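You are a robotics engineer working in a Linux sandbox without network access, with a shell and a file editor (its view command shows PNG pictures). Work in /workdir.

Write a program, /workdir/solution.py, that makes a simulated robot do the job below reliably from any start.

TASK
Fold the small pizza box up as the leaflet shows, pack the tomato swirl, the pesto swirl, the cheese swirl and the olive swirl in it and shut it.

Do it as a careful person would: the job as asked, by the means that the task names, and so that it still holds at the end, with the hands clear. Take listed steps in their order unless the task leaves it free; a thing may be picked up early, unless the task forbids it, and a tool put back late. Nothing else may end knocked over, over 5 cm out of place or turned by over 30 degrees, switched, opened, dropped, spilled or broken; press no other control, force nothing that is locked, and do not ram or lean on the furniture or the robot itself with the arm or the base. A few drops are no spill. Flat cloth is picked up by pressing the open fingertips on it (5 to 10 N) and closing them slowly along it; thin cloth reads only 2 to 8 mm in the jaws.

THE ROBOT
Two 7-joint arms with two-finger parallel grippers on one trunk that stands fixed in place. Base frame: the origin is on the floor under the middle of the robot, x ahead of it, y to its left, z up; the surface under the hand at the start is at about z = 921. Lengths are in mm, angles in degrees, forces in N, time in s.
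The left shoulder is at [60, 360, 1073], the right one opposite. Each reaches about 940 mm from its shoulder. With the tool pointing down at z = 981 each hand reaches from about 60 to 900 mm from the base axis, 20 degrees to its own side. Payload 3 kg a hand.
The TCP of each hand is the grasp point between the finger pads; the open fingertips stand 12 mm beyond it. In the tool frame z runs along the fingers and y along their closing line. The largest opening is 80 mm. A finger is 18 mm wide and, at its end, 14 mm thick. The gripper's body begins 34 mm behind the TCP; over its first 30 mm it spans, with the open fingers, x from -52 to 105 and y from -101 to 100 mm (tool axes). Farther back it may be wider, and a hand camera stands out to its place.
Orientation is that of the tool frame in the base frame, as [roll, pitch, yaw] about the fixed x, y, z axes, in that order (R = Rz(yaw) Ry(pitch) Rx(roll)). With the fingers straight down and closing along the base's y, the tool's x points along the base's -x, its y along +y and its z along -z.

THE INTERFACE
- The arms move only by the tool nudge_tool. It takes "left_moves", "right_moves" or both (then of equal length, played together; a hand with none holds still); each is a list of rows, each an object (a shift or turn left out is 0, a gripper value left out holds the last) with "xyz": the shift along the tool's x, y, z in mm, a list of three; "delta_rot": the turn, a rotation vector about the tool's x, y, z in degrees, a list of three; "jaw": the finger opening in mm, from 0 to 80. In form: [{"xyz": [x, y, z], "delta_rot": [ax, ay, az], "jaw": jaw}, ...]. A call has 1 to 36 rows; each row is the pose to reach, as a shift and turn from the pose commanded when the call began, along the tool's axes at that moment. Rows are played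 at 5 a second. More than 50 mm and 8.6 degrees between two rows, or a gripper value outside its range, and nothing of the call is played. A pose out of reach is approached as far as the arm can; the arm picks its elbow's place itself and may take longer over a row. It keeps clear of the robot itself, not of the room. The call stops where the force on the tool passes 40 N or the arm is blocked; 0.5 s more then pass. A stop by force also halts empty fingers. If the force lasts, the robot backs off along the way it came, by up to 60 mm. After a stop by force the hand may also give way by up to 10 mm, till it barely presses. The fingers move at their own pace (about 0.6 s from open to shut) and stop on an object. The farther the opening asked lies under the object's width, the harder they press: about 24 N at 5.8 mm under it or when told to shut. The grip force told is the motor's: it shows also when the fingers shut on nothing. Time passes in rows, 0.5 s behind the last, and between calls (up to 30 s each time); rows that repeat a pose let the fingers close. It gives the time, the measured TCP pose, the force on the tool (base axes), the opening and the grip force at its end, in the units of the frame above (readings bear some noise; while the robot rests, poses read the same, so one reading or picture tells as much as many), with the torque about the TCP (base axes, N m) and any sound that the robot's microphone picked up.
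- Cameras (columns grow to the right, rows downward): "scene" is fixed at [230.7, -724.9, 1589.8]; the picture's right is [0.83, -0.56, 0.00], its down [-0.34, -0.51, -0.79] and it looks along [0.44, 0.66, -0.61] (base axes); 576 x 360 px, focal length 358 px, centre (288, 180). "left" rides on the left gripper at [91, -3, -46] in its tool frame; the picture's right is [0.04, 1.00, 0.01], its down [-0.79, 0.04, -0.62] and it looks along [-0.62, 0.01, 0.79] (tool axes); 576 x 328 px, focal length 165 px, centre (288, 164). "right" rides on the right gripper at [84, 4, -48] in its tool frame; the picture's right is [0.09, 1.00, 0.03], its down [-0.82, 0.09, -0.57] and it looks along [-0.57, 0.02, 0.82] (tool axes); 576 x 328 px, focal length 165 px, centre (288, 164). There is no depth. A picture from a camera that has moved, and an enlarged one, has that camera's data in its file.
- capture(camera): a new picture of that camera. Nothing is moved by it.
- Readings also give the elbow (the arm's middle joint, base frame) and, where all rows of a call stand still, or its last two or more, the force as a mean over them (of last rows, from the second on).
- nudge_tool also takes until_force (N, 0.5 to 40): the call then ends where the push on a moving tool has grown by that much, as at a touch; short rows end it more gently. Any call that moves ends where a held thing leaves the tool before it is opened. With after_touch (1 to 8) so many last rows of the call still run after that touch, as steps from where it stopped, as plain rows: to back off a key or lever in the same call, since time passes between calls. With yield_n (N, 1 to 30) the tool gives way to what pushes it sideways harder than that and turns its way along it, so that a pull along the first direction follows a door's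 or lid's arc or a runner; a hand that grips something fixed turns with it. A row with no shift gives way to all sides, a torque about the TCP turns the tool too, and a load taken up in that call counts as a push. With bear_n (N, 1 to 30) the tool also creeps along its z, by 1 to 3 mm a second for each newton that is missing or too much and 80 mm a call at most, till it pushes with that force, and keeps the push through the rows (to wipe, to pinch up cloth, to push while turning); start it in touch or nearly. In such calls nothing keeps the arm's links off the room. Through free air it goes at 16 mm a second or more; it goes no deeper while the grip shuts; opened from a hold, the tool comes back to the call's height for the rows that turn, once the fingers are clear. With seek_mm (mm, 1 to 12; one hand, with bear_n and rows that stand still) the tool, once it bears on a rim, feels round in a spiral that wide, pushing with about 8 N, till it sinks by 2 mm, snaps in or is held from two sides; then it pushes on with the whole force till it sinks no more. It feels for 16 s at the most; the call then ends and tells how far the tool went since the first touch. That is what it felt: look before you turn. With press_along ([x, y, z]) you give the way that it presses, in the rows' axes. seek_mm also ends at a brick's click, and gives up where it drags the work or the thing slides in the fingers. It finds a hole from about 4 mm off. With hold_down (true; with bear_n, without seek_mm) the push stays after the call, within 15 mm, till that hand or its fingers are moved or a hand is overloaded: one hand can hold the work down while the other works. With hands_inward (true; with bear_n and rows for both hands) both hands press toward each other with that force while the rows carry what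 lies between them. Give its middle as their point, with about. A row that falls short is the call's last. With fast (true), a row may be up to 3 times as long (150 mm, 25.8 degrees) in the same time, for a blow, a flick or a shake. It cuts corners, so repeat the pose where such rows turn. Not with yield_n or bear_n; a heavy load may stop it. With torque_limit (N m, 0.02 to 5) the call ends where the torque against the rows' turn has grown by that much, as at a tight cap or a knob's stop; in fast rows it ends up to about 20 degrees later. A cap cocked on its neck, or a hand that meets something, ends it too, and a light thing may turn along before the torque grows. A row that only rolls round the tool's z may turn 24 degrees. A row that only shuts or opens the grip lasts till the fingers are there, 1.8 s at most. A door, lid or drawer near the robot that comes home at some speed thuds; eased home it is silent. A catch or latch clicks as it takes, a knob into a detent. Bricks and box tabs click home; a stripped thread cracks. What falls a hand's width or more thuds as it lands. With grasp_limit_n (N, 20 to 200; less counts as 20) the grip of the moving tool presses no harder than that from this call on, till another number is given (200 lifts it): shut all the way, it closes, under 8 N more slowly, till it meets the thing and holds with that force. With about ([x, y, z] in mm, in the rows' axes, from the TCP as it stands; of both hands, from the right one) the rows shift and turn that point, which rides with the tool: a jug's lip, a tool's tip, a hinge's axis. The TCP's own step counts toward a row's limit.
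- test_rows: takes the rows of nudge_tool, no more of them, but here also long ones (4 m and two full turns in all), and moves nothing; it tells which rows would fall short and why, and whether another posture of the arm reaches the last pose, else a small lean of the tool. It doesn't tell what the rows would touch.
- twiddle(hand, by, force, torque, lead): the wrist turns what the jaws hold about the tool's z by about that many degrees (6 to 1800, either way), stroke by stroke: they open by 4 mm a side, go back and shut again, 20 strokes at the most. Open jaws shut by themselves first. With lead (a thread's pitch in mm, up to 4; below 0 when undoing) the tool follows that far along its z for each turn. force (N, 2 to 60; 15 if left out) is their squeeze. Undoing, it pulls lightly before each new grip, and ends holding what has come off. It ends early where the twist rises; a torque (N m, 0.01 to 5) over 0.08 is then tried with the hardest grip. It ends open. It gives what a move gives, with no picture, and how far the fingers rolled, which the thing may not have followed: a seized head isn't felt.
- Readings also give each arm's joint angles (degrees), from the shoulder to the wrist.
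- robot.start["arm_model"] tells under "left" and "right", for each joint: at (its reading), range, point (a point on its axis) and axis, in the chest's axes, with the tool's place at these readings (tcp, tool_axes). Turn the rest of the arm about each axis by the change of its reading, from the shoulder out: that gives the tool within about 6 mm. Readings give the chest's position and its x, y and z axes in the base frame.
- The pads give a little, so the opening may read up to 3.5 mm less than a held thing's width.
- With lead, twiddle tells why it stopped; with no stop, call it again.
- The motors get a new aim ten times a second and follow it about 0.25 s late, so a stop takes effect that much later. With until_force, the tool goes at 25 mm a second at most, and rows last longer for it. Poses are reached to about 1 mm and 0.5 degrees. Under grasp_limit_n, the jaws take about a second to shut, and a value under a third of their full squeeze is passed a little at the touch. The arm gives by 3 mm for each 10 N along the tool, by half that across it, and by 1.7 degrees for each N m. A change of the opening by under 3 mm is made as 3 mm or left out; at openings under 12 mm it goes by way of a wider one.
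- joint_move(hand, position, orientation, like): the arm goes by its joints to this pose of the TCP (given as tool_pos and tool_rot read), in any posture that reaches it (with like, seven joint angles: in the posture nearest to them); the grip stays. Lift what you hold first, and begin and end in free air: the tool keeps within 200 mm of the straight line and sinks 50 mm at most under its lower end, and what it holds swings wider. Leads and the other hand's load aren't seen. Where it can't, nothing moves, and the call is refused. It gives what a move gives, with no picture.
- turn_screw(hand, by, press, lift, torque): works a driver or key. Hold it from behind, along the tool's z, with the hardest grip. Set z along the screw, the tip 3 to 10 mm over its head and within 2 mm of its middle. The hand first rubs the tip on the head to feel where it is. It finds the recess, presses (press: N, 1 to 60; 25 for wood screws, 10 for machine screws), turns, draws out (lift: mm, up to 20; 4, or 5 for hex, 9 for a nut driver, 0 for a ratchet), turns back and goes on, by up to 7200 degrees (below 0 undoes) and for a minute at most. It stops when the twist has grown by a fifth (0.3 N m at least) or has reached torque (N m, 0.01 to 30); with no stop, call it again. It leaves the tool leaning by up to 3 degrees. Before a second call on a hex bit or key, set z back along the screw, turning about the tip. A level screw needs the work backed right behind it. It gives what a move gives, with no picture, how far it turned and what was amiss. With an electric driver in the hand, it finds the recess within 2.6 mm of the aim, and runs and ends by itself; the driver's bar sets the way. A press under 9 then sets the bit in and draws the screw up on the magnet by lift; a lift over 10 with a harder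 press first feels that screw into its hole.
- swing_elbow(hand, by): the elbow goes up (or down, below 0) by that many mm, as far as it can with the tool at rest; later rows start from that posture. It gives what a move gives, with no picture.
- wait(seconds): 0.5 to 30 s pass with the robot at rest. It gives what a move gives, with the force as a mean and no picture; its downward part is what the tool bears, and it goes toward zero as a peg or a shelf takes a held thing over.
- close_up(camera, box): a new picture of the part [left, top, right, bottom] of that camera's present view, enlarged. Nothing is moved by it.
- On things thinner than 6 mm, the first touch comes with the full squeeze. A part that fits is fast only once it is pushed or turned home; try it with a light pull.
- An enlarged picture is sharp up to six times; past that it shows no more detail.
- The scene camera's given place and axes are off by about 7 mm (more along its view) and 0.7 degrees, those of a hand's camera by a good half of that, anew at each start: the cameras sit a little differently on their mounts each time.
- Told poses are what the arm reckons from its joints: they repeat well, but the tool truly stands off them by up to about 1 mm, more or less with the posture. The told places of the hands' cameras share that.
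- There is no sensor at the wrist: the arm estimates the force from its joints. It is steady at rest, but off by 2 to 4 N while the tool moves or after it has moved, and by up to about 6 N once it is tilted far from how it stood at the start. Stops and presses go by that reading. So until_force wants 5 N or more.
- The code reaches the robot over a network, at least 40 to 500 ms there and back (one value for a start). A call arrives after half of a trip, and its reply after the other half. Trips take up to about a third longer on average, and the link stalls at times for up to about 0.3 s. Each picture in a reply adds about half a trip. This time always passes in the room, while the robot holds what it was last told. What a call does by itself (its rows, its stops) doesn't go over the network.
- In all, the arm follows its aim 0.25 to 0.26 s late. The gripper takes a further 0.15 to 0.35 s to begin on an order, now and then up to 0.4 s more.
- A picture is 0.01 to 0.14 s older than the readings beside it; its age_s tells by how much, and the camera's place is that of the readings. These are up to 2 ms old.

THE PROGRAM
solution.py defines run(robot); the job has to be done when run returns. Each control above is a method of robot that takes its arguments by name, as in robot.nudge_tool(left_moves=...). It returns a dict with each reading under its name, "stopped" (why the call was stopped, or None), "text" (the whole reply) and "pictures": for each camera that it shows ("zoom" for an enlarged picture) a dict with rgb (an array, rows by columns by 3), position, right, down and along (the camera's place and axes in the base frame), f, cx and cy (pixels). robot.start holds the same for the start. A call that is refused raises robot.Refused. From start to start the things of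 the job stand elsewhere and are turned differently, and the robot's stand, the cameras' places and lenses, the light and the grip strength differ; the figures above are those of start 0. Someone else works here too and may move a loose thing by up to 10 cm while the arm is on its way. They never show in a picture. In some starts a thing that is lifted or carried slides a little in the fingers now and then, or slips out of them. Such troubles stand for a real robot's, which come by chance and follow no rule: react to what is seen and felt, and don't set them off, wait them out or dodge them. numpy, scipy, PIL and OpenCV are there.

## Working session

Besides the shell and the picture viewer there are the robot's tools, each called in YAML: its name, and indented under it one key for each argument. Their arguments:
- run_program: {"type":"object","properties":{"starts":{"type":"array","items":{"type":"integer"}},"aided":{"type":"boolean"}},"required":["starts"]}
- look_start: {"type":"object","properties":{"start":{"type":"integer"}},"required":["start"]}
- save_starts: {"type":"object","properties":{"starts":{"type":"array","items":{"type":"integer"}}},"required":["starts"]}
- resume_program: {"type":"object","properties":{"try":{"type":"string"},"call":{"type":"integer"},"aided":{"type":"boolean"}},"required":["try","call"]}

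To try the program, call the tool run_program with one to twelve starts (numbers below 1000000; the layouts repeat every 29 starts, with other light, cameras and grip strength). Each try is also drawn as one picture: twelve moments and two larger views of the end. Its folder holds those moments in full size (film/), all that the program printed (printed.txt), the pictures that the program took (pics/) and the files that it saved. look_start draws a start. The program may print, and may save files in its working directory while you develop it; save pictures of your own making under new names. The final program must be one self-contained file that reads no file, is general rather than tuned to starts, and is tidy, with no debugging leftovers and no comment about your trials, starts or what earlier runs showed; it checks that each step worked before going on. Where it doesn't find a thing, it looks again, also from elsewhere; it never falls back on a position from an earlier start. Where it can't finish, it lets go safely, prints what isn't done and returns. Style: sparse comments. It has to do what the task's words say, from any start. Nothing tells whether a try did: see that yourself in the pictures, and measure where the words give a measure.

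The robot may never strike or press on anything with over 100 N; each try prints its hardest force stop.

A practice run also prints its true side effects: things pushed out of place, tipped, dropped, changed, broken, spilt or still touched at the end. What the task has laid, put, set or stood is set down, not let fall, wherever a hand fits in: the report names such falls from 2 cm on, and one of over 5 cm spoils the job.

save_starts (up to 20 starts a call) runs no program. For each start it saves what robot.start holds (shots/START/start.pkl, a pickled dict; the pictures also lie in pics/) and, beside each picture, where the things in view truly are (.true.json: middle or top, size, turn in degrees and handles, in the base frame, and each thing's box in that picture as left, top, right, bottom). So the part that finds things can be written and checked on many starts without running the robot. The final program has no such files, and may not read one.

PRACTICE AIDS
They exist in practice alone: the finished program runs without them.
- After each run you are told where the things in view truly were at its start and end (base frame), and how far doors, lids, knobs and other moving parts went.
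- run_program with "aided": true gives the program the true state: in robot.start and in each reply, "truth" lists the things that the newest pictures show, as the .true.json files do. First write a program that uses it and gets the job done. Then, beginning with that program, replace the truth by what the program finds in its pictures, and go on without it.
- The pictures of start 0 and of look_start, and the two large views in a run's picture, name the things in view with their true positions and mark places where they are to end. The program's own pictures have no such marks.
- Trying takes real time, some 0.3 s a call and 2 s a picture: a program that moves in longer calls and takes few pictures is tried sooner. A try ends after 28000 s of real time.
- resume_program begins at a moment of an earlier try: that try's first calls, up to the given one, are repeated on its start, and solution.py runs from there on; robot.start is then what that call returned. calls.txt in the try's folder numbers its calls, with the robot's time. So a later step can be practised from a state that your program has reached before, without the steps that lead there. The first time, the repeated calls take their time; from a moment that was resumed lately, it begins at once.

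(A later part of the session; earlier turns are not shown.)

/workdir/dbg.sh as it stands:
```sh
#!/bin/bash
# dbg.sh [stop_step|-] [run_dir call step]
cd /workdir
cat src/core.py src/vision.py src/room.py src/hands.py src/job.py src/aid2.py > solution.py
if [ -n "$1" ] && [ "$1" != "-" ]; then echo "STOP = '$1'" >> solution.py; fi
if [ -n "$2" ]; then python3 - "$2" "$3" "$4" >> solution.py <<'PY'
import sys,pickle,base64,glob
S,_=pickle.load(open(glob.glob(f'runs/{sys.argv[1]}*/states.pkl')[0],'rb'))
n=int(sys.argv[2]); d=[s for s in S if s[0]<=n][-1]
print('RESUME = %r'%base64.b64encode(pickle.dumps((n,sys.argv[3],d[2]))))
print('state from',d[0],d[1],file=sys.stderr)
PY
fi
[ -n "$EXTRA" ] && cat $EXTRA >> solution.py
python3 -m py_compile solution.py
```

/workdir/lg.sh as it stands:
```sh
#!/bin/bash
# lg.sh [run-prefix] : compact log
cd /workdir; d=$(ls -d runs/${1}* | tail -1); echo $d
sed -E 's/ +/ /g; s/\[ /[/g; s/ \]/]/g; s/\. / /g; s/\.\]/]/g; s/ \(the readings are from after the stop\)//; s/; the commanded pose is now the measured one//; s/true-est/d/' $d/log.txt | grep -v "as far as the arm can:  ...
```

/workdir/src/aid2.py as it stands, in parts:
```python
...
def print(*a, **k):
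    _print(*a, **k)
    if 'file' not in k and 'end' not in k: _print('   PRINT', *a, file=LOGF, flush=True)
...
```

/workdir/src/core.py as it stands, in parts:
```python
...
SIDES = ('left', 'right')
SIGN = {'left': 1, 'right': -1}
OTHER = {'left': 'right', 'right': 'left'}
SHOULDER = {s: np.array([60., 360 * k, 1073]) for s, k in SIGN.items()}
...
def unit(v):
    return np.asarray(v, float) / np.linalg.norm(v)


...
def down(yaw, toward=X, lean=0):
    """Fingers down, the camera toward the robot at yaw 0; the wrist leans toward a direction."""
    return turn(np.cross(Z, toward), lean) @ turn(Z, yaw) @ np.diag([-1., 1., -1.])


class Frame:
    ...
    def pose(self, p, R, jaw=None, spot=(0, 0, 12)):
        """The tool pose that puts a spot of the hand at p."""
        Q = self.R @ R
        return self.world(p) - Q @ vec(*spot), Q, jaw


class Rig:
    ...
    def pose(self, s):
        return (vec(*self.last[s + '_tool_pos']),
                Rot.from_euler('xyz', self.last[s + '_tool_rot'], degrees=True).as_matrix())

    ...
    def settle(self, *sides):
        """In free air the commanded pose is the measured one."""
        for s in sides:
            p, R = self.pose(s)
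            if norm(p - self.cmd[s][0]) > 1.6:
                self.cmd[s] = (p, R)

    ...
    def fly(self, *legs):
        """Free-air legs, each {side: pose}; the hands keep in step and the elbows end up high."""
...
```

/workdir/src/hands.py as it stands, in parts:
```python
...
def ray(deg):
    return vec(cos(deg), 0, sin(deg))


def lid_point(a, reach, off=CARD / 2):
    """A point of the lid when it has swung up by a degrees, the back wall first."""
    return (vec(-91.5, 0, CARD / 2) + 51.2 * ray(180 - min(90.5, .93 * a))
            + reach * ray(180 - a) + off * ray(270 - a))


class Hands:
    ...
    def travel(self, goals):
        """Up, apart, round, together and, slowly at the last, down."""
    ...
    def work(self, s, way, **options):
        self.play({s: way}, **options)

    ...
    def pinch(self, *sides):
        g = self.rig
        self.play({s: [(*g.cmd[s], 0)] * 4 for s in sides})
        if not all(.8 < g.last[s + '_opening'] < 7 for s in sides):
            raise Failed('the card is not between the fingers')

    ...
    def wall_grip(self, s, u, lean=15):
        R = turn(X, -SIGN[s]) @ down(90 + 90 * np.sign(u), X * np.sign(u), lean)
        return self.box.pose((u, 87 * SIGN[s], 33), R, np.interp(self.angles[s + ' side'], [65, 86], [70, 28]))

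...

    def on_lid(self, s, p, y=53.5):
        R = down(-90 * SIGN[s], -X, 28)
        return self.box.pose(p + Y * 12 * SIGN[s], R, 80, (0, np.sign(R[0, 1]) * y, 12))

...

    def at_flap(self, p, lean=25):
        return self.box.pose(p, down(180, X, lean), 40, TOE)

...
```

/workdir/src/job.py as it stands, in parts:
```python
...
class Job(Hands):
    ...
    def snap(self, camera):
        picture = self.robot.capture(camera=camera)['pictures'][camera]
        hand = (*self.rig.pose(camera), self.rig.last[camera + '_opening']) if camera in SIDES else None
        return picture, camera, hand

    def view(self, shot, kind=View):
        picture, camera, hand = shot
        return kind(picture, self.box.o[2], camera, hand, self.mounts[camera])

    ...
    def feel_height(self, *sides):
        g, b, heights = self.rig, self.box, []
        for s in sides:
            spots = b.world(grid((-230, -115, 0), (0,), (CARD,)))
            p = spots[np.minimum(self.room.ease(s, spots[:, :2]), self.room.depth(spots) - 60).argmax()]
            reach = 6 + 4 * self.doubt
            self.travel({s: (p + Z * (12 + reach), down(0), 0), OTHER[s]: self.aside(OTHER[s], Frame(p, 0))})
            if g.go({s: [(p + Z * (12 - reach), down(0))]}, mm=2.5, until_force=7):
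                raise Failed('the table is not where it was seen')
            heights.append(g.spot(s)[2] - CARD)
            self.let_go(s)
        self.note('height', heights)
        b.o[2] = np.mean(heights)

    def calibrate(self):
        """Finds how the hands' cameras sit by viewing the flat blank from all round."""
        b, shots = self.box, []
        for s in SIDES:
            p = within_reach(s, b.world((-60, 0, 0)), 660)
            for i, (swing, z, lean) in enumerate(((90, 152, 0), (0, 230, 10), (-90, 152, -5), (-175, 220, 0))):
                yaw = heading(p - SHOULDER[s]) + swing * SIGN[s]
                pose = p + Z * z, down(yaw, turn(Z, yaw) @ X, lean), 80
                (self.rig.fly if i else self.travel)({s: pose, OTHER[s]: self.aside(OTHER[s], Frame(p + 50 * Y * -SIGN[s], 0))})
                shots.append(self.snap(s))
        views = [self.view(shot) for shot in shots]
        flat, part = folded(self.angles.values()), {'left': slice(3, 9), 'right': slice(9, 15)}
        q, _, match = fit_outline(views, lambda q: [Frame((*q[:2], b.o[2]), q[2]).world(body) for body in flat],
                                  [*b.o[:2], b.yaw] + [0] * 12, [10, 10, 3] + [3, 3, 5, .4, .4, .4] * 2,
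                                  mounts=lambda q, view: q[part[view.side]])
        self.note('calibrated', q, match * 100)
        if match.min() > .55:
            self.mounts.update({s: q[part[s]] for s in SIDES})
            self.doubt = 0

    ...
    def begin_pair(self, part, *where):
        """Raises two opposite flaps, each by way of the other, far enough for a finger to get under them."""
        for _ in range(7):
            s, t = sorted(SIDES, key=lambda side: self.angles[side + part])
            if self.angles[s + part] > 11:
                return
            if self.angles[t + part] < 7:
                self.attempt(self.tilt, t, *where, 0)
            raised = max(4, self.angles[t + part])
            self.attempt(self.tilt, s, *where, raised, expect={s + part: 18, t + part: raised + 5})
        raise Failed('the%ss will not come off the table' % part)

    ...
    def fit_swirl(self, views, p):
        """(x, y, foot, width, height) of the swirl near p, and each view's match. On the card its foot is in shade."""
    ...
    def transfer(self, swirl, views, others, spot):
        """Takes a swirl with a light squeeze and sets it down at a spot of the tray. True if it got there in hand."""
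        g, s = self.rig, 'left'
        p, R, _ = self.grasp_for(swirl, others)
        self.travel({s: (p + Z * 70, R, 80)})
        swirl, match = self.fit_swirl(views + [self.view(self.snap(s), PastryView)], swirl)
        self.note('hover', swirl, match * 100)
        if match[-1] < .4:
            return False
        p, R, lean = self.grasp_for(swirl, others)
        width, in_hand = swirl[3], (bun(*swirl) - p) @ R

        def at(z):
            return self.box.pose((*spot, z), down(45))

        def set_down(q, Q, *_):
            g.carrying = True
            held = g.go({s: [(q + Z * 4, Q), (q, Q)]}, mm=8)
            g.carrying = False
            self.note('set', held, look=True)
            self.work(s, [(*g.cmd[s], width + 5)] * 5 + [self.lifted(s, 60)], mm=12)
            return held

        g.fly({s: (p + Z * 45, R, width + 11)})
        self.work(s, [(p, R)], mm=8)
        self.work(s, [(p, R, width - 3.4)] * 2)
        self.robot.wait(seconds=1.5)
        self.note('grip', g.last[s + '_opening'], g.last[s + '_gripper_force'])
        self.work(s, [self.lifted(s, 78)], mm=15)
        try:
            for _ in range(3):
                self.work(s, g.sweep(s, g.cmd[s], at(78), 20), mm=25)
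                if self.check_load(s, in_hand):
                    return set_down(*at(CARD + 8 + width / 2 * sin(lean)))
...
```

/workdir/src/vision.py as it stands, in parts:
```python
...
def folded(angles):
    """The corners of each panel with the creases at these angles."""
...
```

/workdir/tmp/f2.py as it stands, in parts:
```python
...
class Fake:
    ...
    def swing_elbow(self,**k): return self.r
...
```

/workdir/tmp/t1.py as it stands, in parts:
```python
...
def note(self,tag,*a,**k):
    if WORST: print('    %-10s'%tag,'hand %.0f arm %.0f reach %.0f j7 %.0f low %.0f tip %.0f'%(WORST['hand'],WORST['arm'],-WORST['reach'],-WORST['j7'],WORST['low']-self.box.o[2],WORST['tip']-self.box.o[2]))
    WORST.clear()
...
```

```bash
cd /workdir && ./lg.sh 099_start3040 200 | awk '/>> roll_front/,/==== fold_lid/' | grep -v elbow; echo; ./lg.sh 099_start3030 200 | awk '/==== fold_sides/,/==== fold_ears/' | grep -v elbow; for r in 3035 3030; do ./lg.sh 099_start$r 200 | grep -E ">>" | awk '{printf "%s_%s ", $4,$5}'; echo; done; grep -h -A12 ">> close_lid" runs/099*/log.txt | grep -E "elbow left" | sed -E 's/ +/ /g' | cut -c1-130
```

```text
216 550 >> roll_front right front
222 574 down | l [-83.2 -0.7 46.8] F [-2 0 12] j59.0 | r [78.1 -12.8 15.7] F [-3 0 4] j31.9 | d [0.6 -1.2 -0.5] 0.1 front 90 top 71 inner 80 back 4 ls 92 lfe 90 lbe 101 rs 92 rfe 90 rbe 97
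224 577 shut | l [-83.1 -0.9 46.1] F [-2 -0 10] j58.3 | r [85.2 -13.8 14.8] F [-5 1 -1] j9.0 | d [-3.1 -1.8 -0.5] -0.1 front 90 top 69 inner 111 tab 84.96 3.73
228 ! stopped in row 4 (right hand): the held thing left the tool
230 593 seat 2.7 | r [88.3 -12.6 9.3] F [-2 -6 26] j15.4 | d [2.2 -0.9 -0.5] -0.1 front 89 top 72 inner 101 tab 78.42 3.95
232 ! None heard: click, click
234 608 seat 0.1 | r [88.5 -13.3 8.1] F [-5 -5 23] j15.2 | d [-0.4 -1.6 -0.5] -0.1 front 89 top 85 inner 94 tab 83.71 1.89
240 618 SEEN 0.84 [472 -36.5 929.5] -31.9 d [1.6 -0.3 -0.5] 0.0 *front 88/89 *top 81/85 *inner 88/94 *ls 89/89 *lfe 88/90 *rs 92/89 *rfe 88/90
240 618 ==== fold_lid

75 164 ==== fold_sides
75 164 >> tilt right 0 86 51 0
80 179 bite | l [-0.8 110.8 15.3] F [-1 6 -2] j51.4 | r [15.5 -97.4 5.4] F [-6 -7 21] j0.0
83 186 top | l [-0.6 94.3 73.8] F [-1 -1 -1] j50.0 | r [15.6 -97.3 5.4] F [-5 -6 20] j0.0 | d [1.3 -0.4 -0.2] -0.0
90 197 SEEN 0.88 [468.7 -41.7 935.2] -32.4 d [0.7 -0.2 -0.2] -0.2
90 197 >> tilt left 0 86 51 4 left side
96 213 bite | l [-14.2 100.3 5.3] F [-3 5 17] j0.0 | r [-0.1 -108.3 17.7] F [0 -11 -1] j51.7
99 221 top | l [-14.1 100.1 5.3] F [-3 3 18] j0.0 | d [1.3 2.6 -0.2] -0.2 rs 2
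106 233 SEEN 0.86 [468.5 -40.7 935.2] -32.5 d [1.2 -0.3 -0.2] -0.1 *ls -2/-0 *rs -1/2
106 233 >> tilt right 0 86 51 0
111 247 bite | l [-0.3 111 15.7] F [-1 10 -3] j51.7 | r [15.6 -96.3 5.1] F [-6 -7 20] j0.0
114 255 top | l [0 95.5 74.3] F [-1 -2 -1] j50.0 | r [15.8 -96.1 5.1] F [-6 -6 20] j0.0 | d [1.6 0.6 -0.2] 0.0
121 267 SEEN 0.87 [468.7 -39.9 935.2] -32.5 d [1.1 -0.3 -0.2] -0.0
121 267 >> tilt left 0 86 51 4 left side
126 281 bite | l [-14 99.3 5.2] F [-4 3 16] j0.0 | r [0.8 -108.4 18.5] F [3 -9 -1] j51.7
129 290 top | l [-13.3 98.7 5.4] F [-3 1 16] j0.0 | d [3 32.4 0.8] 0.6 tilt 50 back 19 ls 49 lw 5 rs 10
136 302 SEEN 0.86 [470.2 -38.9 935.2] -32.2 d [0.9 -0.2 -0.2] 0.1 *ls 18/20 *rs 1/4
136 302 >> tilt right 0 86 51 18 right side
141 316 bite | l [0.2 102.8 29.8] F [-3 2 -2] j50.4 | r [16 -96.7 5.2] F [-6 -3 20] j0.0
144 325 top | r [16 -96.5 5.4] F [-5 -3 20] j0.0 | d [1.6 -26.2 0.8] -0.2 tilt 46 front 2 back 18 ls 39 rs 45
151 337 SEEN 0.83 [471.6 -40.5 935.2] -33.0 d [0.2 -0.7 -0.2] -0.2 *ls 25/26 *rs 16/18
151 337 >> fold_over left 42 25 142 left side
157 354 over 142.0 | l [-14.9 64.5 29.1] F [-3 4 5] j0.0 | r [15.2 -39.6 4.2] F [-3 -4 18] j0.0
162 361 SEEN 0.86 [471.2 -40.5 935.2] -33.1 d [0.7 -0.3 -0.2] -0.1 *ls 79/80
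162 361 >> fold_over right 42 16 142 right side
168 379 over 142.0 | l [-14.6 39.7 4] F [-4 -1 18] j0.0 | r [14 -63.9 28.6] F [-3 -6 4] j0.0
173 385 SEEN 0.84 [470.8 -40 935.2] -32.9 d [1.7 -0.5 -0.2] 0.1 *rs 86/81
173 385 ==== fold_ears
slide_ slide_ slide_ slide_ calibrate_ tilt_right tilt_left tilt_right fold_over_left fold_over_right carry_left push_ear_left push_ear_right push_ear_left push_ear_right lift_front_right roll_front_right carry_left tilt_right tilt_left tilt_right tilt_right tilt_tray_left fold_over_left fold_over_left fold_over_right carry_left carry_left lift_lid_left close_lid_back 
slide_ slide_ slide_ calibrate_ tilt_right tilt_left tilt_right tilt_left tilt_right fold_over_left fold_over_right push_ear_left push_ear_right push_ear_left push_ear_right lift_front_right roll_front_right carry_left tilt_right tilt_left tilt_right tilt_right tilt_tray_left fold_over_left fold_over_left fold_over_right carry_left lift_lid_left close_lid_back 
463 elbow left [ 19. -47. 34. 174. 47. 26. -117.] [ 19. -47. 34. 174. 47. 26. -117.] [-131.1, 378.0, 1336.9]
522 elbow left [ 26. -48. 33. 174. 45. 26. -116.] [ 26. -48. 33. 174. 45. 26. -116.] [-127.0, 403.1, 1337.0]
441 elbow left [ 61. -46. -30. 174. -45. 26. -59.] [ 61. -46. -30. 174. -45. 26. -59.] [11.1, 534.0, 1345.1]
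477 elbow left [ 27. -48. 32. 174. 46. 27. -118.] [ 27. -48. 32. 174. 46. 27. -118.] [-127.0, 407.0, 1337.0]
496 elbow left [ 27. -49. 36. 174. 36. 27. -95.] [ 28. -50. 36. 174. 36. 27. -95.] [-137.1, 408.2, 1329.0]
466 elbow left [ 64. -50. -42. 174. -42. 26. -84.] [ 63. -50. -42. 174. -42. 26. -84.] [19.0, 564.9, 1324.1]
483 elbow left [148. -34. -90. 107. -43. 49. -73.] [ 161. -9. -114. 110. -5. 39. -96.] [160.9, 314.9, 1379.8]
525 elbow left [ 80. -50. -35. 174. -52. 30. -55.] [ 80. -50. -35. 174. -52. 30. -55.] [71.1, 565.9, 1326.0]
542 elbow left [164. -61. -76. 104. -76. 72. -51.] [ 161. -16. -100. 108. -25. 42. -74.] [182.2, 316.0, 1371.9]
549 elbow left [ 75. -48. -30. 174. -44. 28. -62.] [ 75. -48. -30. 174. -43. 28. -62.] [50.1, 552.1, 1337.1]
572 elbow left [ 83. -49. -40. 171. -54. 31. -57.] [ 70. -44. -24. 173. -34. 23. -70.] [34.0, 528.0, 1352.1]
584 elbow left [ 80. -46. -36. 171. -49. 27. -60.] [ 70. -43. -24. 173. -34. 22. -70.] [38.1, 522.1, 1355.9]
442 elbow left [ 64. -46. -35. 174. -54. 26. -52.] [ 64. -46. -35. 174. -54. 26. -52.] [22.0, 541.2, 1342.1]
```

```bash
cd /workdir && python3 - <<'EOF'
import glob,re
for f in sorted(glob.glob('runs/*/log.txt')):
    out=[];w=None
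    for l in open(f):
        m=re.search(r'hover \[([^\]]*)\]',l)
        if m: w=float(m[1].split()[3])
        m=re.search(r'grip ([\d.]+) ([\d.]+)',l)
        if m: out.append('%s>%s:%s'%(w,m[1],m[2]))
        m=re.search(r'load \[([^\]]*)\] \[([^\]]*)\] ([\d.]+)',l)
        if m: out[-1]+='/%s(z%s)'%(m[3],m[1].split()[2])
    if out: print(f.split('/')[1],*out)
EOF
grep -l -i -E "dent|spoil" runs/*/*.txt | head; grep -h -i "gripper_force\|squeeze" tmp/x*.py src/e2*.py | head
```

```text
074_start1 50.0>44.4:1.5 50.7>43.2:2.5 46.1>41.0:3.4 50.6>43.6:1.7 50.7>44.8:1.2
075_start1 49.9>43.2:2.3
076_start1 49.9>43.2:2.3/1.7(z2.9) 49.9>43.8:0.0/0.0(z-1.6) 46.9>41.2:0.9/1.6(z-2.) 50.5>44.4:1.9/1.7(z3.8) 50.4>44.4:1.1/1.7(z3.4)
079_start2912 55.5>51.1:1.5/1.8(z2.5) 55.6>52.2:1.0/0.7(z-4.7) 55.9>52.2:0.8/0.9(z1.6) 55.4>52.2:1.0/0.8(z2.9)
079_start2920 53.7>50.5:0.5/0.8(z3.6) 53.3>50.0:0.9/0.1(z0.3) 53.8>50.5:0.5/0.6(z2.4) 53.4>50.5:0.8/1.2(z2.5)
093_start2933 49.7>45.6:1.1/1.0(z1.7) 49.7>45.8:1.3/1.2(z1.7) 49.7>45.6:1.1/1.4(z3.1) 50.6>47.4:0.2/0.4(z2.3)
093_start2940 53.0>47.9:1.0/1.0(z4.4) 53.3>50.2:0.7/0.6(z0.9) 52.6>49.1:1.1/0.8(z1.8) 54.4>51.0:0.2/0.6(z1.)
093_start2945 54.8>51.3:0.7/0.7(z3.1) 55.4>52.2:0.7/0.6(z2.2) 54.9>51.6:1.0/0.6(z2.9) 54.8>51.3:0.6/1.0(z3.2)
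093_start2946 51.9>47.5:1.3/1.1(z3.1) 51.7>48.3:1.0/1.0(z2.8) 52.6>49.4:1.3/0.5(z2.2) 52.6>49.1:0.4/0.7(z1.2)
093_start2947 55.7>52.4:0.8/0.5(z2.5) 55.8>52.4:1.4/0.8(z2.5) 55.8>52.4:1.0/0.9(z2.5) 55.6>52.4:0.7/0.4(z1.9)
099_start3019 50.4>45.8:1.2/1.3(z2.3) 50.5>47.1:1.2/1.1(z-2.6) 50.5>47.2:0.1/1.1(z3.2) 50.6>47.2:0.9/1.0(z2.1)
099_start3021 53.7>50.4:0.6/1.2(z2.9) 54.1>50.8:1.9/0.5(z2.4) 53.4>50.0:0.5/0.0(z0.) 54.9>51.1:0.6/0.8(z1.9) 54.2>51.1:0.8/0.5(z2.9)
099_start3022 56.3>52.8:0.9/0.7(z3.6) 57.0>53.4:0.7/1.0(z2.) 56.8>53.2:1.2/1.2(z2.6) 56.6>53.2:0.8/0.9(z2.5)
099_start3023 55.1>51.2:8.2/1.1(z3.1) 54.8>51.2:0.9/1.2(z1.7) 56.0>51.2:1.0/1.0(z2.2) 55.5>52.3:0.6/0.8(z2.2)
099_start3025 52.1>48.8:0.9/1.1(z3.1) 52.6>49.0:0.7/0.6(z2.9) 52.3>49.2:0.9/0.4(z2.) 51.9>48.3:0.7/0.6(z2.4)
099_start3028 55.1>52.0:0.4/1.0(z1.8) 55.3>52.2:1.3/0.6(z1.6) 55.9>52.2:0.3/0.6(z1.4) 55.4>52.2:1.1/0.2(z1.4)
099_start3030 50.4>46.8:0.7/1.2(z2.3) 50.2>46.0:1.1/1.4(z-4.3) 50.3>45.6:1.4/1.5(z2.3) 50.2>45.8:0.9/1.2(z3.5)
099_start3034 55.1>51.1:0.9/1.2(z2.9) 56.0>52.7:0.1/0.0(z2.5) 56.0>53.0:0.3/0.6(z3.6) 55.6>52.4:0.9/0.9(z3.7) 56.1>52.7:1.3/0.6(z2.8)
099_start3035 53.0>48.8:1.3/0.7(z1.6) 52.6>48.5:1.0/0.7(z-3.2) 53.1>48.8:0.6/1.4(z3.2) 53.2>50.7:1.0/0.5(z2.)
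099_start3036 53.5>50.3:0.6/0.8(z2.2) 53.3>49.3:1.3/1.5(z-5.9) 53.8>50.3:1.4/0.6(z2.9) 53.5>50.3:0.9/0.6(z2.2)
099_start3040 53.9>49.5:1.1/1.4(z2.5) 54.1>50.6:1.2/1.1(z2.3) 53.6>50.4:1.4/1.0(z2.5) 53.9>50.4:1.2/0.7(z2.5)
099_start3042 52.8>49.4:1.5/0.4(z2.9) 52.9>48.6:1.0/1.0(z3.2) 53.4>49.8:0.8/1.2(z3.7) 53.8>48.8:0.9/1.3(z2.8)
        _log(self, d, *out, r['left_gripper_force'])
        def say(t): print(k[:3],t,d,'open',g.last['left_opening'],'grip',g.last['left_gripper_force'],g.force(s),g.last['stopped'])
```

```bash
cd /workdir && python3 - <<'EOF'
import glob,re
for f in sorted(glob.glob('runs/099*/log.txt')):
    out=[]
    for l in open(f):
        m=re.search(r'>> tilt (\w)\w* (\S+) \S+ \S+ (\S+)',l)
        if m: out.append('%s%s%s'%('S' if m[2]=='0' else 'W',m[1],m[3])); on=1
        elif '>>' in l: on=0
        if ' top |' in l and on:
            m=re.search(r'tilt (\d+)',l); out[-1]+=':'+(m[1] if m else '-')
    print(f.split('/')[1][-4:],*out)
EOF
```

```text
3019 Sr0:18 Sl4:49 Sr18:48 Wr0:19 Wl4:50 Wr17:48
3021 Sr0:18 Sl4:49 Sr19:49 Wr0:19 Wl4:50 Wr19:48
3022 Sr0:18 Sl4:49 Sr20:48 Wr0:19 Wl4:50 Wr19:48
3023 Sr0:18 Sl4:49 Sr19:47 Wr0:18 Wl4:50 Wr17:47
3025 Sr0:18 Sl4:49 Sr19:48 Wr0:18 Wl4:50 Wr18:48
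3028 Sr0:18 Sl4:49 Sr20:47 Wr0:19 Wl4:50 Wr18:47
3030 Sr0:- Sl4:- Sr0:- Sl4:50 Sr18:46 Wr0:18 Wl4:50 Wr16:47 Wr24:50
3034 Sr0:18 Sl4:49 Sr20:47 Wr0:19 Wl4:50 Wr20:48
3035 Sr0:18 Sl4:49 Sr17:47 Wr0:18 Wl4:50 Wr17:47 Wr25:50
3036 Sr0:18 Sl4:49 Sr18:47 Wr0:18 Wl4:50 Wr16:47
3040 Sr0:18 Sl4:49 Sr19:48 Wr0:19 Wl4:50 Wr19:48
3042 Sr0:18 Sl4:49 Sr19:48 Wr0:19 Wl4:50 Wr18:48
```

```bash
cd /workdir && grep -l gripper_force tmp/x*.py src/e*.py; for f in $(grep -l gripper_force tmp/x*.py); do cat $f; done; ls -d runs/07[4-8]*; tail -n 14 runs/077*/log.txt runs/078*/log.txt runs/075*/log.txt | sed -E 's/ +/ /g' | cut -c1-220; ./lg.sh 099_start3023 200 | grep -B2 -A3 "grip 51.2 8.2"; grep -n "pack" runs/099_start3023/printed.txt | head -1 | cut -c1-50; sed -n '322,330p' runs/099_start3023/calls.txt | cut -c1-200
```

```text
tmp/x6.py
src/e23.py

def run(robot):
    self = Job(robot); g = self.rig; s = 'left'; rng = np.random.default_rng(0)
    sw = self.see_swirls(self.room.board)
    for (q, views), d in zip(sw, (-2.5, -3.3, -4.1, -5)):
        p, R, _ = self.grasp_for(q, [o for o, _ in sw if o is not q]); w = q[3]
        self.travel({s: (p + Z * 45, R, w + 11)}); self.work(s, [(p, R)], mm=8); out = []
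        for rep in range(25):
            r = robot.nudge_tool(left_moves=[dict(jaw=float(w + d))] * 2); a = r['left_opening'] - w; st = r['stopped']
            r = robot.wait(seconds=1); b = r['left_opening'] - w
            out.append('%.1f%s%s' % (-a, '>%.1f' % -b if abs(a - b) > .5 else '', '!' * bool(st)))
            self.work(s, [(p, R, w + 11)] * 2 + [(p + R[:, 1] * rng.uniform(-1, 1), R, w + 11)] * 2)
        _log(self, d, *out, r['left_gripper_force'])
        self.let_go(s)
    self.see_swirls(self.room.board)
runs/074_start1
runs/075_start1
runs/076_start1
runs/077_start1
runs/078_start1
==> runs/077_start1/log.txt <==
406 992 (5.4, 2.2, -1, -4.2) 5.8/0.1 1.8/0.0 -1.0/0.6 -11.8/7.4! | -3.8/0.7 [951.0, 970.0, 951.0, 951.0]0.7
407 993 (5.4, 2.2, -1, -4.2) 5.0/0.0 2.0/0.0 -1.0/0.1 -5.8/1.8 | -3.0/0.1
408 1001 (5.4, 2.2, -1, -4.2) 5.0/0.0 2.0/0.1 -1.0/0.0 -5.8/2.0 | -3.0/0.0
409 1009 (5.4, 2.2, -1, -4.2) 5.0/0.0 2.0/0.1 -1.0/0.0 -5.8/1.6 | -3.0/0.1
410 1018 (5.4, 2.2, -1, -4.2) 5.0/0.1 2.0/0.0 -1.0/0.1 -6.0/2.1 | -3.0/0.0
411 1026 (5.4, 2.2, -1, -4.2) 5.0/0.1 2.0/0.0 -1.0/0.2 -5.8/2.0 | -3.0/0.6
418 1047 (-4,) -4.2/1.1! | -4.2/1.0 [951.0, 951.0, 951.0, 970.0]0.5
419 1049 (-4,) -3.8/1.3! | -3.8/0.8
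420 1054 (-4,) -4.8/1.5! | -4.8/0.7
421 1058 (-4,) -4.8/0.9! | -4.8/1.7
422 1063 (-4,) -4.6/1.0! | -4.6/1.4
423 1067 (-4,) -4.6/1.0! | -4.6/0.7
429 1077 swirls [648.3 312.8 941.9 50. 25.1 100. 100. ] [664.6 215. 940.4 50.7 25.9 100. 100. ] [730.8 266.4 940.8 49.5 26.4 100. 100. ] [706.1 377.6 940.4 50.6 26.1 100. 100. ]
429 1077 {'name': 'tomato swirl', 'centre': [664.0, 214.0, 951.0], 'size': [50.0, 50.0, 25.0], 'yaw': -161.0, 'tilt': 0, 'foot_top_z': [938.0, 963.0]}

==> runs/078_start1/log.txt <==
374 elbow right [ 24. -37. -29. 136. -17. 77. -42.] [ -3. -32. -8. 137. -4. 75. -54.] [-36.9, -366.0, 1384.8]
374 ! None right hand out of reach, approached as far as the arm can: row 1
377 859 swirls [648.3 313.4 941.4 50.3 26.1 100. 100. ] [664.4 214.2 940.9 50.4 26.2 100. 100. ] [732.4 266.2 941.3 50.2 26.2 100. 100. ] [706. 377.8 940.7 50.6 26.1 100. 100. ]
405 987 -2.5 4.1! 4.1 4.1 4.1 4.1 4.3 1.3>3.1 1.3>9.3 2.3 1.3>2.1 4.3>1.3 1.3>3.1 1.3>3.1 1.5>2.1 1.5>3.1 1.5>3.3 1.5>2.5 2.7 2.7 2.5 2.1>3.7 2.7! 2.7 2.5 1.5>3.1 0.8
434 1109 -3.3 3.2 4.2! 3.2 4.4! 3.2 11.0>3.2! 4.4! 3.2! 3.2 4.6! 3.6! 3.4! 3.2! 4.6! 3.6! 3.4! 3.2! 4.4! 3.2! 4.4! 3.4! 3.2! 4.4! 3.2! 4.4! 1.1
463 1236 -4.1 4.2 5.2! 4.2 4.6! 4.4! 4.2! 5.0! 11.2>4.4! 4.2 4.2 4.0 6.2>3.4 4.0 3.0>4.8 6.0>3.0 6.2>3.0 3.0 3.0 3.0 6.0>3.0 3.0>4.8 6.0>3.0 3.0>10.6 4.4! 4.2! 0.4
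492 1364 -5 12.6>5.0! 6.8 6.8 6.8 6.8 6.8 6.8 6.8>5.4 5.4! 5.2! 5.0! 5.0 5.0 3.8>5.6 3.8>5.6 6.8>5.4 3.8>5.6 3.8>11.8 7.0>4.8 3.8>5.8 4.0>5.8 5.0 5.0 4.0>12.4 5.0 0.6
497 1369 swirls [664.5 213.3 938.9 50.7 26.1 100. 100. ] [647.7 313.8 940.1 50.8 25.9 100. 100. ] [733.6 266.6 939.3 49.5 26.6 100. 100. ] [708.1 378.8 939.6 49.7 25.9 100. 100. ]

==> runs/075_start1/log.txt <==
 if self.transfer(q, views, others, vec(*corner) * max(32, half + 3)):
 ~~~~~~~~~~~~~^^^^^^^^^^^^^^^^^^^^^^^^^^^^^^^^^^^^^^^^^^^^^^^^^^^^
 File "solution.py", line 1226, in transfer
 if self.check_load(s, in_hand):
 ~~~~~~~~~~~~~~~^^^^^^^^^^^^
 File "solution.py", line 1237, in check_load
 slid, _, match = fit_outline([self.view(shot, PastryView)], lambda q: [p + (in_hand + q) @ R.T], (0, 0, 0),
 ~~~~~~~~~~~^^^^^^^^^^^^^^^^^^^^^^^^^^^^^^^^^^^^^^^^^^^^^^^^^^^^^^^^^^^^^^^^^^^^^^^^^^^^^^^
 (3, 1, 3))
 ^^^^^^^^^^
 File "solution.py", line 378, in fit_outline
 q[free] += step * spread[free]
numpy._core._exceptions._UFuncOutputCastingError: Cannot cast ufunc 'add' output from dtype('float64') to dtype('int64') with casting rule 'same_kind'

332 839 hover [607 315.8 939.2 55.1 24.8] [100 100 100] | l [-236.3 318 90.1] F [-0 0 -0] j80.1
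335 ! stopped in row 2 (left hand): the held thing left the tool
337 848 grip 51.2 8.2 | l [-235.1 317.3 19.3] F [-1 -1 1] j51.2
340 854 load [-1.3 0.2 3.1] [100] 1.1 51.7 | l [31.8 -31.3 77.9] F [-0 -1 0] j51.7
341 854 SEEN 0.95 [601.4 -77.9 927] -37.8 d [0.6 0 -1] 0.5
343 858 set 1.0 | l [32 -32 11.4] F [1 1 -0] j51.7 | d [0.6 0 -1] 0.5 front 89 top 90 inner 89 back 3 ls 90 lbe 97 rs 89 rfe 90 rbe 94
1:lay_out 0 0; fold_sides 64 148; fold_ears 131 30
322 825.7 s nudge_tool
323 826.1 s capture
324 828.4 s nudge_tool
325 829.7 s swing_elbow
326 830.0 s capture
327 833.9 s nudge_tool
328 834.2 s capture
329 836.3 s nudge_tool
330 836.6 s capture
```

```bash
cd /workdir && for r in 3030 3019 3022 3021 3028; do ./lg.sh 099_start$r 200 | grep -E "height|calibrated" | cut -c1-150; ./lg.sh 099_start$r 200 | grep -m1 bite; done; ./lg.sh 099_start3030 200 | awk '/==== fold_lid/,/==== pack/' | grep -E "SEEN|>>"
```

```text
15 29 height [935]
53 120 height [935.2 935.1]
70 154 calibrated [468.5 -41.8 -32.5 -4.6 2.7 -4.3 0.4 0 0.2 -0.5 1.6 10.8 0.1 0.3 -0.3] [94.2 88.2 83 88.1 94.3 83.3 96.5 78.6]
80 179 bite | l [-0.8 110.8 15.3] F [-1 6 -2] j51.4 | r [15.5 -97.4 5.4] F [-6 -7 21] j0.0
15 30 height [930.2]
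64 147 height [929.9 930]
82 186 calibrated [506.7 -14.9 -29.2 -1 -0.7 -12 -0.1 0.1 0.1 1.9 1.7 0.6 0.3 0.3 0.1] [85 80 82 76.6 90.8 81.1 77.7 73.8]
91 209 bite | l [-0.9 111.1 15.4] F [-2 10 1] j50.6 | r [16.3 -97.6 5.6] F [-5 -5 19] j0.0
15 32 height [931.8]
59 149 height [932 932.1]
78 190 calibrated [479.9 -84.7 -36.1 -0.8 2.5 -3.2 -0.2 -0 0.4 1.3 0.5 1.2 -0 -0.3 0.1] [93.4 93.2 92.3 92.3 95 72.8 52.7 68.5]
91 224 height [932 932]
109 263 calibrated [480 -84.8 -36.2 -1.3 2.4 -3.3 -0.2 0.1 0.3 0.9 0.7 1.4 -0 -0.1 0] [95.1 93.8 93.7 92.3 95.4 69.2 62.4 71.6]
119 289 bite | l [-0.4 110.6 15.7] F [1 8 -2] j51.1 | r [15.5 -98 5.3] F [-6 -5 20] j0.0
15 29 height [933.1]
53 115 height [933.2 933]
70 148 calibrated [489.3 -34 -31.5 -4.1 2.4 -4.5 0.1 0.1 -0.4 2.2 0.5 -7.3 -0.6 0.3 -0.3] [80.2 79.6 75.9 75.7 90.7 81.5 77.9 75.5]
80 170 bite | l [-0.7 111.2 15.7] F [-1 10 1] j50.8 | r [15.5 -97 5.1] F [-5 -4 18] j0.0
15 32 height [925.2]
62 152 height [925 925.5]
79 189 calibrated [473.7 -40.1 -31.1 -5.1 -4.5 -2 0 -0.2 -0 3.2 0.5 -0.2 0.2 -0.1 -0.3] [96.8 95.6 84.4 87.3 96.1 87 95.4 78.8]
88 214 bite | l [0 110.5 16.3] F [-1 10 -3] j51.0 | r [16.1 -97.7 5.7] F [-5 -6 20] j0.0
254 609 >> carry left
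265 634 SEEN 0.93 [561 -119.2 935.2] -43.7 d [1 -0.5 -0.2] 0.1
265 634 >> tilt right -244 82 42 0
280 666 SEEN 0.90 [561.2 -119.4 935.2] -43.5 d [0.5 -0.3 -0.2] 0.1 rs 93/89
280 666 >> tilt left -244 82 42 4 left wing
296 703 SEEN 0.95 [561.7 -118.6 935.2] -43.4 d [0.7 0.2 -0.2] 0.0 *lw 16/20 rs 94/89 *rw 2/6
296 703 >> tilt right -244 82 42 16 right wing
311 739 SEEN 0.95 [561.7 -115.1 935.2] -42.5 d [0.9 -0 -0.2] -0.1 *lw 24/26 rs 94/89 *rw 10/13
311 739 >> tilt right -244 82 42 24 right wing
326 775 SEEN 0.94 [563.2 -111.5 935.2] -41.4 d [0.6 -0 -0.2] -0.1 *lw 25/26 rs 93/89 *rw 11/14
326 775 >> tilt_tray left flap
344 815 SEEN 0.94 [563.5 -111.3 935.2] -41.3 d [0.8 -0.3 -0.2] 0.1 *flap 15/22 rs 94/89 rbe 99/95 rw 10/14
344 815 >> fold_over left 34 15 123 flap
355 844 SEEN 0.93 [563.8 -111.7 935.2] -41.3 d [1 -0.7 -0.2] -0.2 *flap 69/69 rs 94/89 rbe 99/95
355 844 >> fold_over left 34 24 168 left wing
366 870 SEEN 0.94 [563.8 -111.8 935.2] -41.2 d [0.8 -0.7 -0.2] -0.1 *lw 97/96 rs 94/89 rbe 99/95
366 870 >> fold_over right 34 12 168 right wing
377 895 SEEN 0.97 [573.8 -104.3 935.2] -38.9 d [0.7 -0.2 -0.2] -0.2 rbe 99/95 *rw 98/96
```

```bash
cd /workdir && python3 - <<'EOF'
def sub(f,a,b):
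    s=open(f).read(); assert s.count(a)==1,(f,a,s.count(a)); open(f,'w').write(s.replace(a,b))
sub('src/core.py','''        for s in sides:
            across = unit(np.cross(Z, self.cmd[s][0] - SHOULDER[s]))
            if abs((self.last[s + '_elbow'] - SHOULDER[s]) @ across) > 90:
                self.last = self.robot.swing_elbow(hand=s, by=250)
        self.settle(*sides)''','''        for s in sides:
            self.raise_elbow(s)
        self.settle(*sides)

    def raise_elbow(self, s, slack=90):
        across = unit(np.cross(Z, self.cmd[s][0] - SHOULDER[s]))
        if abs((self.last[s + '_elbow'] - SHOULDER[s]) @ across) > slack:
            self.last = self.robot.swing_elbow(hand=s, by=250)''')
s=open('src/hands.py').read()
old=s[s.index("    def on_lid(self"):s.index("    def at_flap(self")]
new='''    def on_lid(self, s, p, y=53.5, lean=28, jaw=80):
        R = down(-90 * SIGN[s], -X, lean)
        return self.box.pose(p + Y * 12 * SIGN[s], R, jaw, (0, np.sign(R[0, 1]) * y, 12))

    def lower_lid(self, s):
        """Pushes the lid over from behind, a finger at the back wall, till the wings are in.

        A lid that is creased already would bring its wings down on the ears, so then the wall goes up first.
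        """
        g, t = self.rig, OTHER[s]
        if self.angles['lid'] > 30:
            rear = np.vstack(folded(self.angles.values()))[:, 0].min()
            rise = [self.on_lid(s, (u, 0, 46), -10, 40, 20) for u in np.linspace(rear - 60, -106, 14)]
            over = [self.on_lid(s, (jaw / 6 - 109, 0, 46), -jaw / 2, 40, min(80, jaw + 6))
                    for jaw in range(20, 81, 6) for _ in range(3)]
            onward = []
        else:
            start = np.clip(self.angles['back'] + self.angles['lid'] - 9, 15, 55)
            rise = [self.on_lid(s, lid_point(start, 170) - (17, 0, 12))]
            rise += [self.on_lid(s, lid_point(a, 170) - 14 * ray(118)) for a in np.linspace(start, 60, 8)]
            over = [self.on_lid(s, lid_point(a, np.interp(a, [75, 92, 108, 125], [158, 140, 135, 86])))
                    for a in range(65, 138, 3)]
            onward = [self.on_lid(s, lid_point(a, 86)) for a in (144, 152)]
        self.travel({t: self.wall_grip(t, 62, 33), s: rise[0]})
        self.pinch(t)
        for way in (rise, over):
            self.work(s, way, mm=22)
            g.raise_elbow(s, 50)
        self.note('over', look=True)
        p, R = g.cmd[t]
        self.work(t, [(p, R, 28)] * 4 + [(p - R[:, 2] * 50, R), self.at_flap((150, 0, 125))], mm=25)
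        self.work(s, onward + [self.on_lid(s, lid_point(a, 72.5), 40) for a in (156, 160)], mm=10, deg=3)
        self.note('down', look=True)

'''
open('src/hands.py','w').write(s.replace(old,new))
sub('src/job.py','''        swirl, match = self.fit_swirl(views + [self.view(self.snap(s), PastryView)], swirl)
        self.note('hover', swirl, match * 100)
''','''        views = views + [self.view(self.snap(s), PastryView)]
        swirl, match = self.fit_swirl(views, swirl)
        self.note('hover', swirl, match * 100)
''')
sub('src/job.py','''        g.fly({s: (p + Z * 45, R, width + 11)})
        self.work(s, [(p, R)], mm=8)
''','''        self.work(s, [(*g.cmd[s], width + 11)] * 2 + [(p + Z * 30, R)], mm=10)
        match = self.fit_swirl(views + [self.view(self.snap(s), PastryView)], swirl)[1]
        self.note('last', match * 100)
        if match[-1] < .4:
            return False
        self.work(s, [(p, R)], mm=4, until_force=7)
''')
sub('src/job.py','''        for _ in range(7):
            s, t = sorted(SIDES, key=lambda side: self.angles[side + part])
            if self.angles[s + part] > 11:''','''        for enough in np.linspace(11, 8, 9):
            s, t = sorted(SIDES, key=lambda side: self.angles[side + part])
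            if self.angles[s + part] > enough:''')
sub('src/job.py','if match.min() > .55:','if match.reshape(2, -1).mean(1).min() > .55 and match.min() > .4:')
EOF
./dbg.sh - 099_start3036 547 shut
```

```text
state from 547 close_lid
```

resume_program:
  try: "099_start3036"
  call: 547
  aided: true

```text
start 3036: the program ran to its end; ended at 1294 s after 26 calls; force stops 1, the hardest at 40 N; side effects: bm yoke tipped; bm yoke on the floor; picture: runs/100_start3036/film.png
truly, at the start (base frame, mm): small pizza box middle [580.0, -244.0, 935.0], turned 100.0 degrees; tomato swirl middle [578.0, 83.0, 959.0], turned 82.0 degrees; small pizza box inside top [578.0, -244.0, 937.0], turned 100.0 degrees; pesto swirl middle [683.0, 91.0, 959.0], turned -142.0 degrees; cheese swirl middle [557.0, 10.0, 959.0], turned 79.0 degrees; olive swirl middle [650.0, -10.0, 959.0], turned 116.0 degrees; small pizza box back wall middle [464.0, -265.0, 935.0], turned to -0.0 degrees (shut 90.0, open 0.0); small pizza box left back ear middle [485.0, -375.0, 935.0], turned to 0.0 degrees (shut 90.0, open 0.0); small pizza box lid middle [354.0, -285.0, 935.0], turned to 0.0 degrees (shut 90.0, open 0.0); small pizza box right back ear middle [445.0, -154.0, 935.0], turned to 0.0 degrees (shut 90.0, open 0.0); small pizza box left lid wing middle [369.0, -386.0, 935.0], turned to 0.0 degrees (shut 90.0, open 0.0); small pizza box right lid wing middle [332.0, -185.0, 935.0], turned to 0.0 degrees (shut 90.0, open 0.0); small serving board middle [624.0, 43.0, 940.0], turned 174.0 degrees; small pizza box left side middle [600.0, -354.0, 935.0], turned to 0.0 degrees (shut 90.0, open 0.0); small pizza box right side middle [559.0, -133.0, 935.0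], turned to 0.0 degrees (shut 90.0, open 0.0); small pizza box lid flap middle [248.0, -304.0, 935.0], turned to 0.0 degrees (shut 90.0, open 0.0)
truly, at the end (base frame, mm): small pizza box lid middle [465.0, -246.0, 987.0], turned to 91.8 degrees (shut 90.0, open 0.0); small pizza box left lid wing middle [400.0, -295.0, 967.0], turned to 92.9 degrees (shut 90.0, open 0.0); small pizza box right lid wing middle [534.0, -203.0, 967.0], turned to 92.2 degrees (shut 90.0, open 0.0); small pizza box left side middle [397.0, -301.0, 961.0], turned to 89.2 degrees (shut 90.0, open 0.0); small pizza box right side middle [540.0, -203.0, 961.0], turned to 89.2 degrees (shut 90.0, open 0.0); small pizza box back wall middle [416.0, -176.0, 961.0], turned to 87.5 degrees (shut 90.0, open 0.0); small pizza box wall top middle [519.0, -325.0, 986.0], turned to 90.5 degrees (shut 90.0, open 0.0); small pizza box lid flap middle [514.0, -318.0, 967.0], turned to 87.8 degrees (shut 90.0, open 0.0); small pizza box inner wall middle [517.0, -322.0, 961.0], turned to 88.7 degrees (shut 90.0, open 0.0); small pizza box front wall middle [521.0, -328.0, 961.0], turned to 89.4 degrees (shut 90.0, open 0.0); small serving board middle [624.0, 43.0, 940.0], turned 174.0 degrees
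truly, parts that move: small pizza box back wall turns from 90 (shut) to 0 (open) degrees: -0 at the start, -0 to 90.7 on the way, 87.5 at the end; small pizza box left back ear turns from 90 (shut) to 0 (open) degrees: 0 at the start, -8.5 to 166.7 on the way, 89.4 at the end; small pizza box lid turns from 90 (shut) to 0 (open) degrees: 0 at the start, -2.7 to 91.8 on the way, 91.8 at the end; small pizza box right back ear turns from 90 (shut) to 0 (open) degrees: 0 at the start, -3.4 to 165 on the way, 89.4 at the end; small pizza box left lid wing turns from 90 (shut) to 0 (open) degrees: 0 at the start, 0 to 157.2 on the way, 92.9 at the end; small pizza box right lid wing turns from 90 (shut) to 0 (open) degrees: 0 at the start, 0 to 159.1 on the way, 92.2 at the end; small pizza box left side turns from 90 (shut) to 0 (open) degrees: 0 at the start, 0 to 138.7 on the way, 89.2 at the end; small pizza box right side turns from 90 (shut) to 0 (open) degrees: 0 at the start, 0 to 136.2 on the way, 89.2 at the end
shut 547 1236; The box is folded, packed and shut.
```

```bash
cd /workdir && ./lg.sh 100_ 230; ./dbg.sh - 099_start3036 523 shut
```

```text
runs/100_start3036
547 1236 ==== shut
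550 1238 SEEN 0.99 [465.7 -247.5 934.1] -55.3 d [-1.5 0 -0.1] 0.2 top 97/90 lbe 100/90 rbe 100/90
550 1238 >> close_lid back
556 1258 over | l [-65.5 11.8 70.7] F [-1 0 -2] j79.9 | r [62.9 -87.2 33.9] F [1 0 1] j2.7 | d [2.2 -0.2 -0.1] 0.2 front 89 top 90 inner 89 back 84 lid 62 lbe 90 lw 92 rs 89 rbe 90 rw 92
559 1264 down | l [-59 11.7 60.3] F [1 -0 0] j79.9 | d [3.8 -0.2 -0.1] -0.4 front 89 top 90 back 86 lid 74 flap 49 ls 89 lbe 90 lw 92 rbe 90 rw 93
562 1269 tucked | l [-59.6 11.5 60.3] F [-4 -0 -0] j79.9 | r [78.3 0.6 84.8] F [5 1 1] j39.8 | d [1.6 -0.8 -0.1] -0.1 front 89 top 90 inner 89 back 86 lid 74 flap 110 ls 89 lbe 89 lw 92 rbe 89
566 1278 press | l [-54.6 11.9 46.5] F [-1 0 1] j79.9 | r [69 1 57.7] F [0 0 0] j39.8 | d [4.4 -0.3 -0.1] -0.1 front 89 top 90 inner 89 back 88 lid 92 flap 88 ls 89 lbe 89 lw 92 rbe 89
571 1292 SEEN 0.97 [469.1 -253.1 934.1] -55.9 d [-0.8 0.4 -0.1] 0.5 top 96/90 *back 85/88 *lid 92/92 *flap 88/88 lbe 100/89 rbe 100/89
573 1292 shut? [468.3 -251.8 -56 90.1] [91.1 100]
 PRINT The box is folded, packed and shut.state from 523 close_lid
```

resume_program:
  try: "099_start3036"
  call: 523
  aided: true

```text
start 3036: the program ran to its end; ended at 1237 s after 26 calls; force stops 1, the hardest at 40 N; side effects: bm yoke tipped; bm yoke on the floor; picture: runs/101_start3036/film.png
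truly, at the start (base frame, mm): small pizza box middle [580.0, -244.0, 935.0], turned 100.0 degrees; tomato swirl middle [578.0, 83.0, 959.0], turned 82.0 degrees; small pizza box inside top [578.0, -244.0, 937.0], turned 100.0 degrees; pesto swirl middle [683.0, 91.0, 959.0], turned -142.0 degrees; cheese swirl middle [557.0, 10.0, 959.0], turned 79.0 degrees; olive swirl middle [650.0, -10.0, 959.0], turned 116.0 degrees; small pizza box back wall middle [464.0, -265.0, 935.0], turned to -0.0 degrees (shut 90.0, open 0.0); small pizza box left back ear middle [485.0, -375.0, 935.0], turned to 0.0 degrees (shut 90.0, open 0.0); small pizza box lid middle [354.0, -285.0, 935.0], turned to 0.0 degrees (shut 90.0, open 0.0); small pizza box right back ear middle [445.0, -154.0, 935.0], turned to 0.0 degrees (shut 90.0, open 0.0); small pizza box left lid wing middle [369.0, -386.0, 935.0], turned to 0.0 degrees (shut 90.0, open 0.0); small pizza box right lid wing middle [332.0, -185.0, 935.0], turned to 0.0 degrees (shut 90.0, open 0.0); small serving board middle [624.0, 43.0, 940.0], turned 174.0 degrees; small pizza box left side middle [600.0, -354.0, 935.0], turned to 0.0 degrees (shut 90.0, open 0.0); small pizza box right side middle [559.0, -133.0, 935.0], turned to 0.0 degrees (shut 90.0, open 0.0); small pizza box lid flap middle [248.0, -304.0, 935.0], turned to 0.0 degrees (shut 90.0, open 0.0)
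truly, at the end (base frame, mm): small pizza box lid middle [465.0, -245.0, 988.0], turned to 91.3 degrees (shut 90.0, open 0.0); small pizza box left lid wing middle [400.0, -294.0, 968.0], turned to 93.4 degrees (shut 90.0, open 0.0); small pizza box right lid wing middle [533.0, -202.0, 968.0], turned to 93.2 degrees (shut 90.0, open 0.0); small pizza box left side middle [397.0, -300.0, 961.0], turned to 89.2 degrees (shut 90.0, open 0.0); small pizza box right side middle [540.0, -201.0, 961.0], turned to 89.2 degrees (shut 90.0, open 0.0); small pizza box wall top middle [519.0, -323.0, 986.0], turned to 90.5 degrees (shut 90.0, open 0.0); small pizza box back wall middle [416.0, -175.0, 961.0], turned to 87.7 degrees (shut 90.0, open 0.0); small pizza box lid flap middle [514.0, -317.0, 968.0], turned to 88.3 degrees (shut 90.0, open 0.0); small pizza box inner wall middle [517.0, -320.0, 961.0], turned to 88.7 degrees (shut 90.0, open 0.0); small pizza box front wall middle [521.0, -326.0, 961.0], turned to 89.4 degrees (shut 90.0, open 0.0); small serving board middle [624.0, 43.0, 940.0], turned 174.0 degrees
truly, parts that move: small pizza box back wall turns from 90 (shut) to 0 (open) degrees: -0 at the start, -0 to 90.7 on the way, 87.7 at the end; small pizza box left back ear turns from 90 (shut) to 0 (open) degrees: 0 at the start, -8.5 to 166.7 on the way, 91.9 at the end; small pizza box lid turns from 90 (shut) to 0 (open) degrees: 0 at the start, -2.7 to 91.3 on the way, 91.3 at the end; small pizza box right back ear turns from 90 (shut) to 0 (open) degrees: 0 at the start, -3.4 to 165 on the way, 91.9 at the end; small pizza box left lid wing turns from 90 (shut) to 0 (open) degrees: 0 at the start, 0 to 157.2 on the way, 93.4 at the end; small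 pizza box right lid wing turns from 90 (shut) to 0 (open) degrees: 0 at the start, 0 to 159.1 on the way, 93.2 at the end; small pizza box left side turns from 90 (shut) to 0 (open) degrees: 0 at the start, 0 to 138.7 on the way, 89.2 at the end; small pizza box right side turns from 90 (shut) to 0 (open) degrees: 0 at the start, 0 to 136.2 on the way, 89.2 at the end
shut 523 1180; The box is folded, packed and shut.
```

```bash
cd /workdir && ./lg.sh 101_ 230
```

```text
runs/101_start3036
523 1180 ==== shut
526 1182 SEEN 0.85 [464.7 -245.7 934.1] -54.9 d [1.9 -0.1 -0.1] 0.9 top 97/90 lbe 100/96 rbe 100/96 rw 98/94
526 1182 >> close_lid back
532 1200 over | l [-76.2 12.6 87.8] F [-2 0 2] j79.9 | r [61.2 -86.2 33.6] F [-0 -0 -1] j2.7 | d [2.9 0.5 -0.1] -0.2 front 89 top 90 inner 89 back 91 lid 45 lbe 96 lw 93 rs 89 rbe 96 rw 94
535 1206 down | l [-58.5 13 60.9] F [-1 -1 1] j79.9 | d [4.1 0.3 -0.1] -0.1 front 89 top 90 back 91 lid 67 flap 53 ls 89 lbe 96 lw 93 rbe 96 rw 94
538 1211 tucked | l [-59 13.1 61.4] F [-4 -1 0] j79.9 | r [77.3 0.5 85.1] F [3 -1 -2] j39.8 | d [2.2 0.4 -0.1] -0.3 front 89 top 90 inner 89 back 86 lid 73 flap 112 ls 89 lbe 92 lw 93 rbe 92
542 1221 press | l [-54.1 12 47.2] F [1 -2 2] j79.9 | r [68.3 0.9 58.2] F [0 2 1] j39.8 | d [5.2 0.1 -0.1] -0.1 front 89 top 90 inner 89 back 88 lid 91 flap 88 ls 89 lbe 92 lw 93 rbe 92
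547 1235 SEEN 0.76 [468.7 -250.9 934.1] -55.6 d [-0.1 0.1 -0.1] 0.6 top 96/90 *back 86/88 *lid 89/91 *flap 88/88 lbe 100/92 rbe 100/92 rw 98/93
549 1235 shut? [468.4 -250.6 -55.7 90.2] [92.5 99.4]
 PRINT The box is folded, packed and shut.
```

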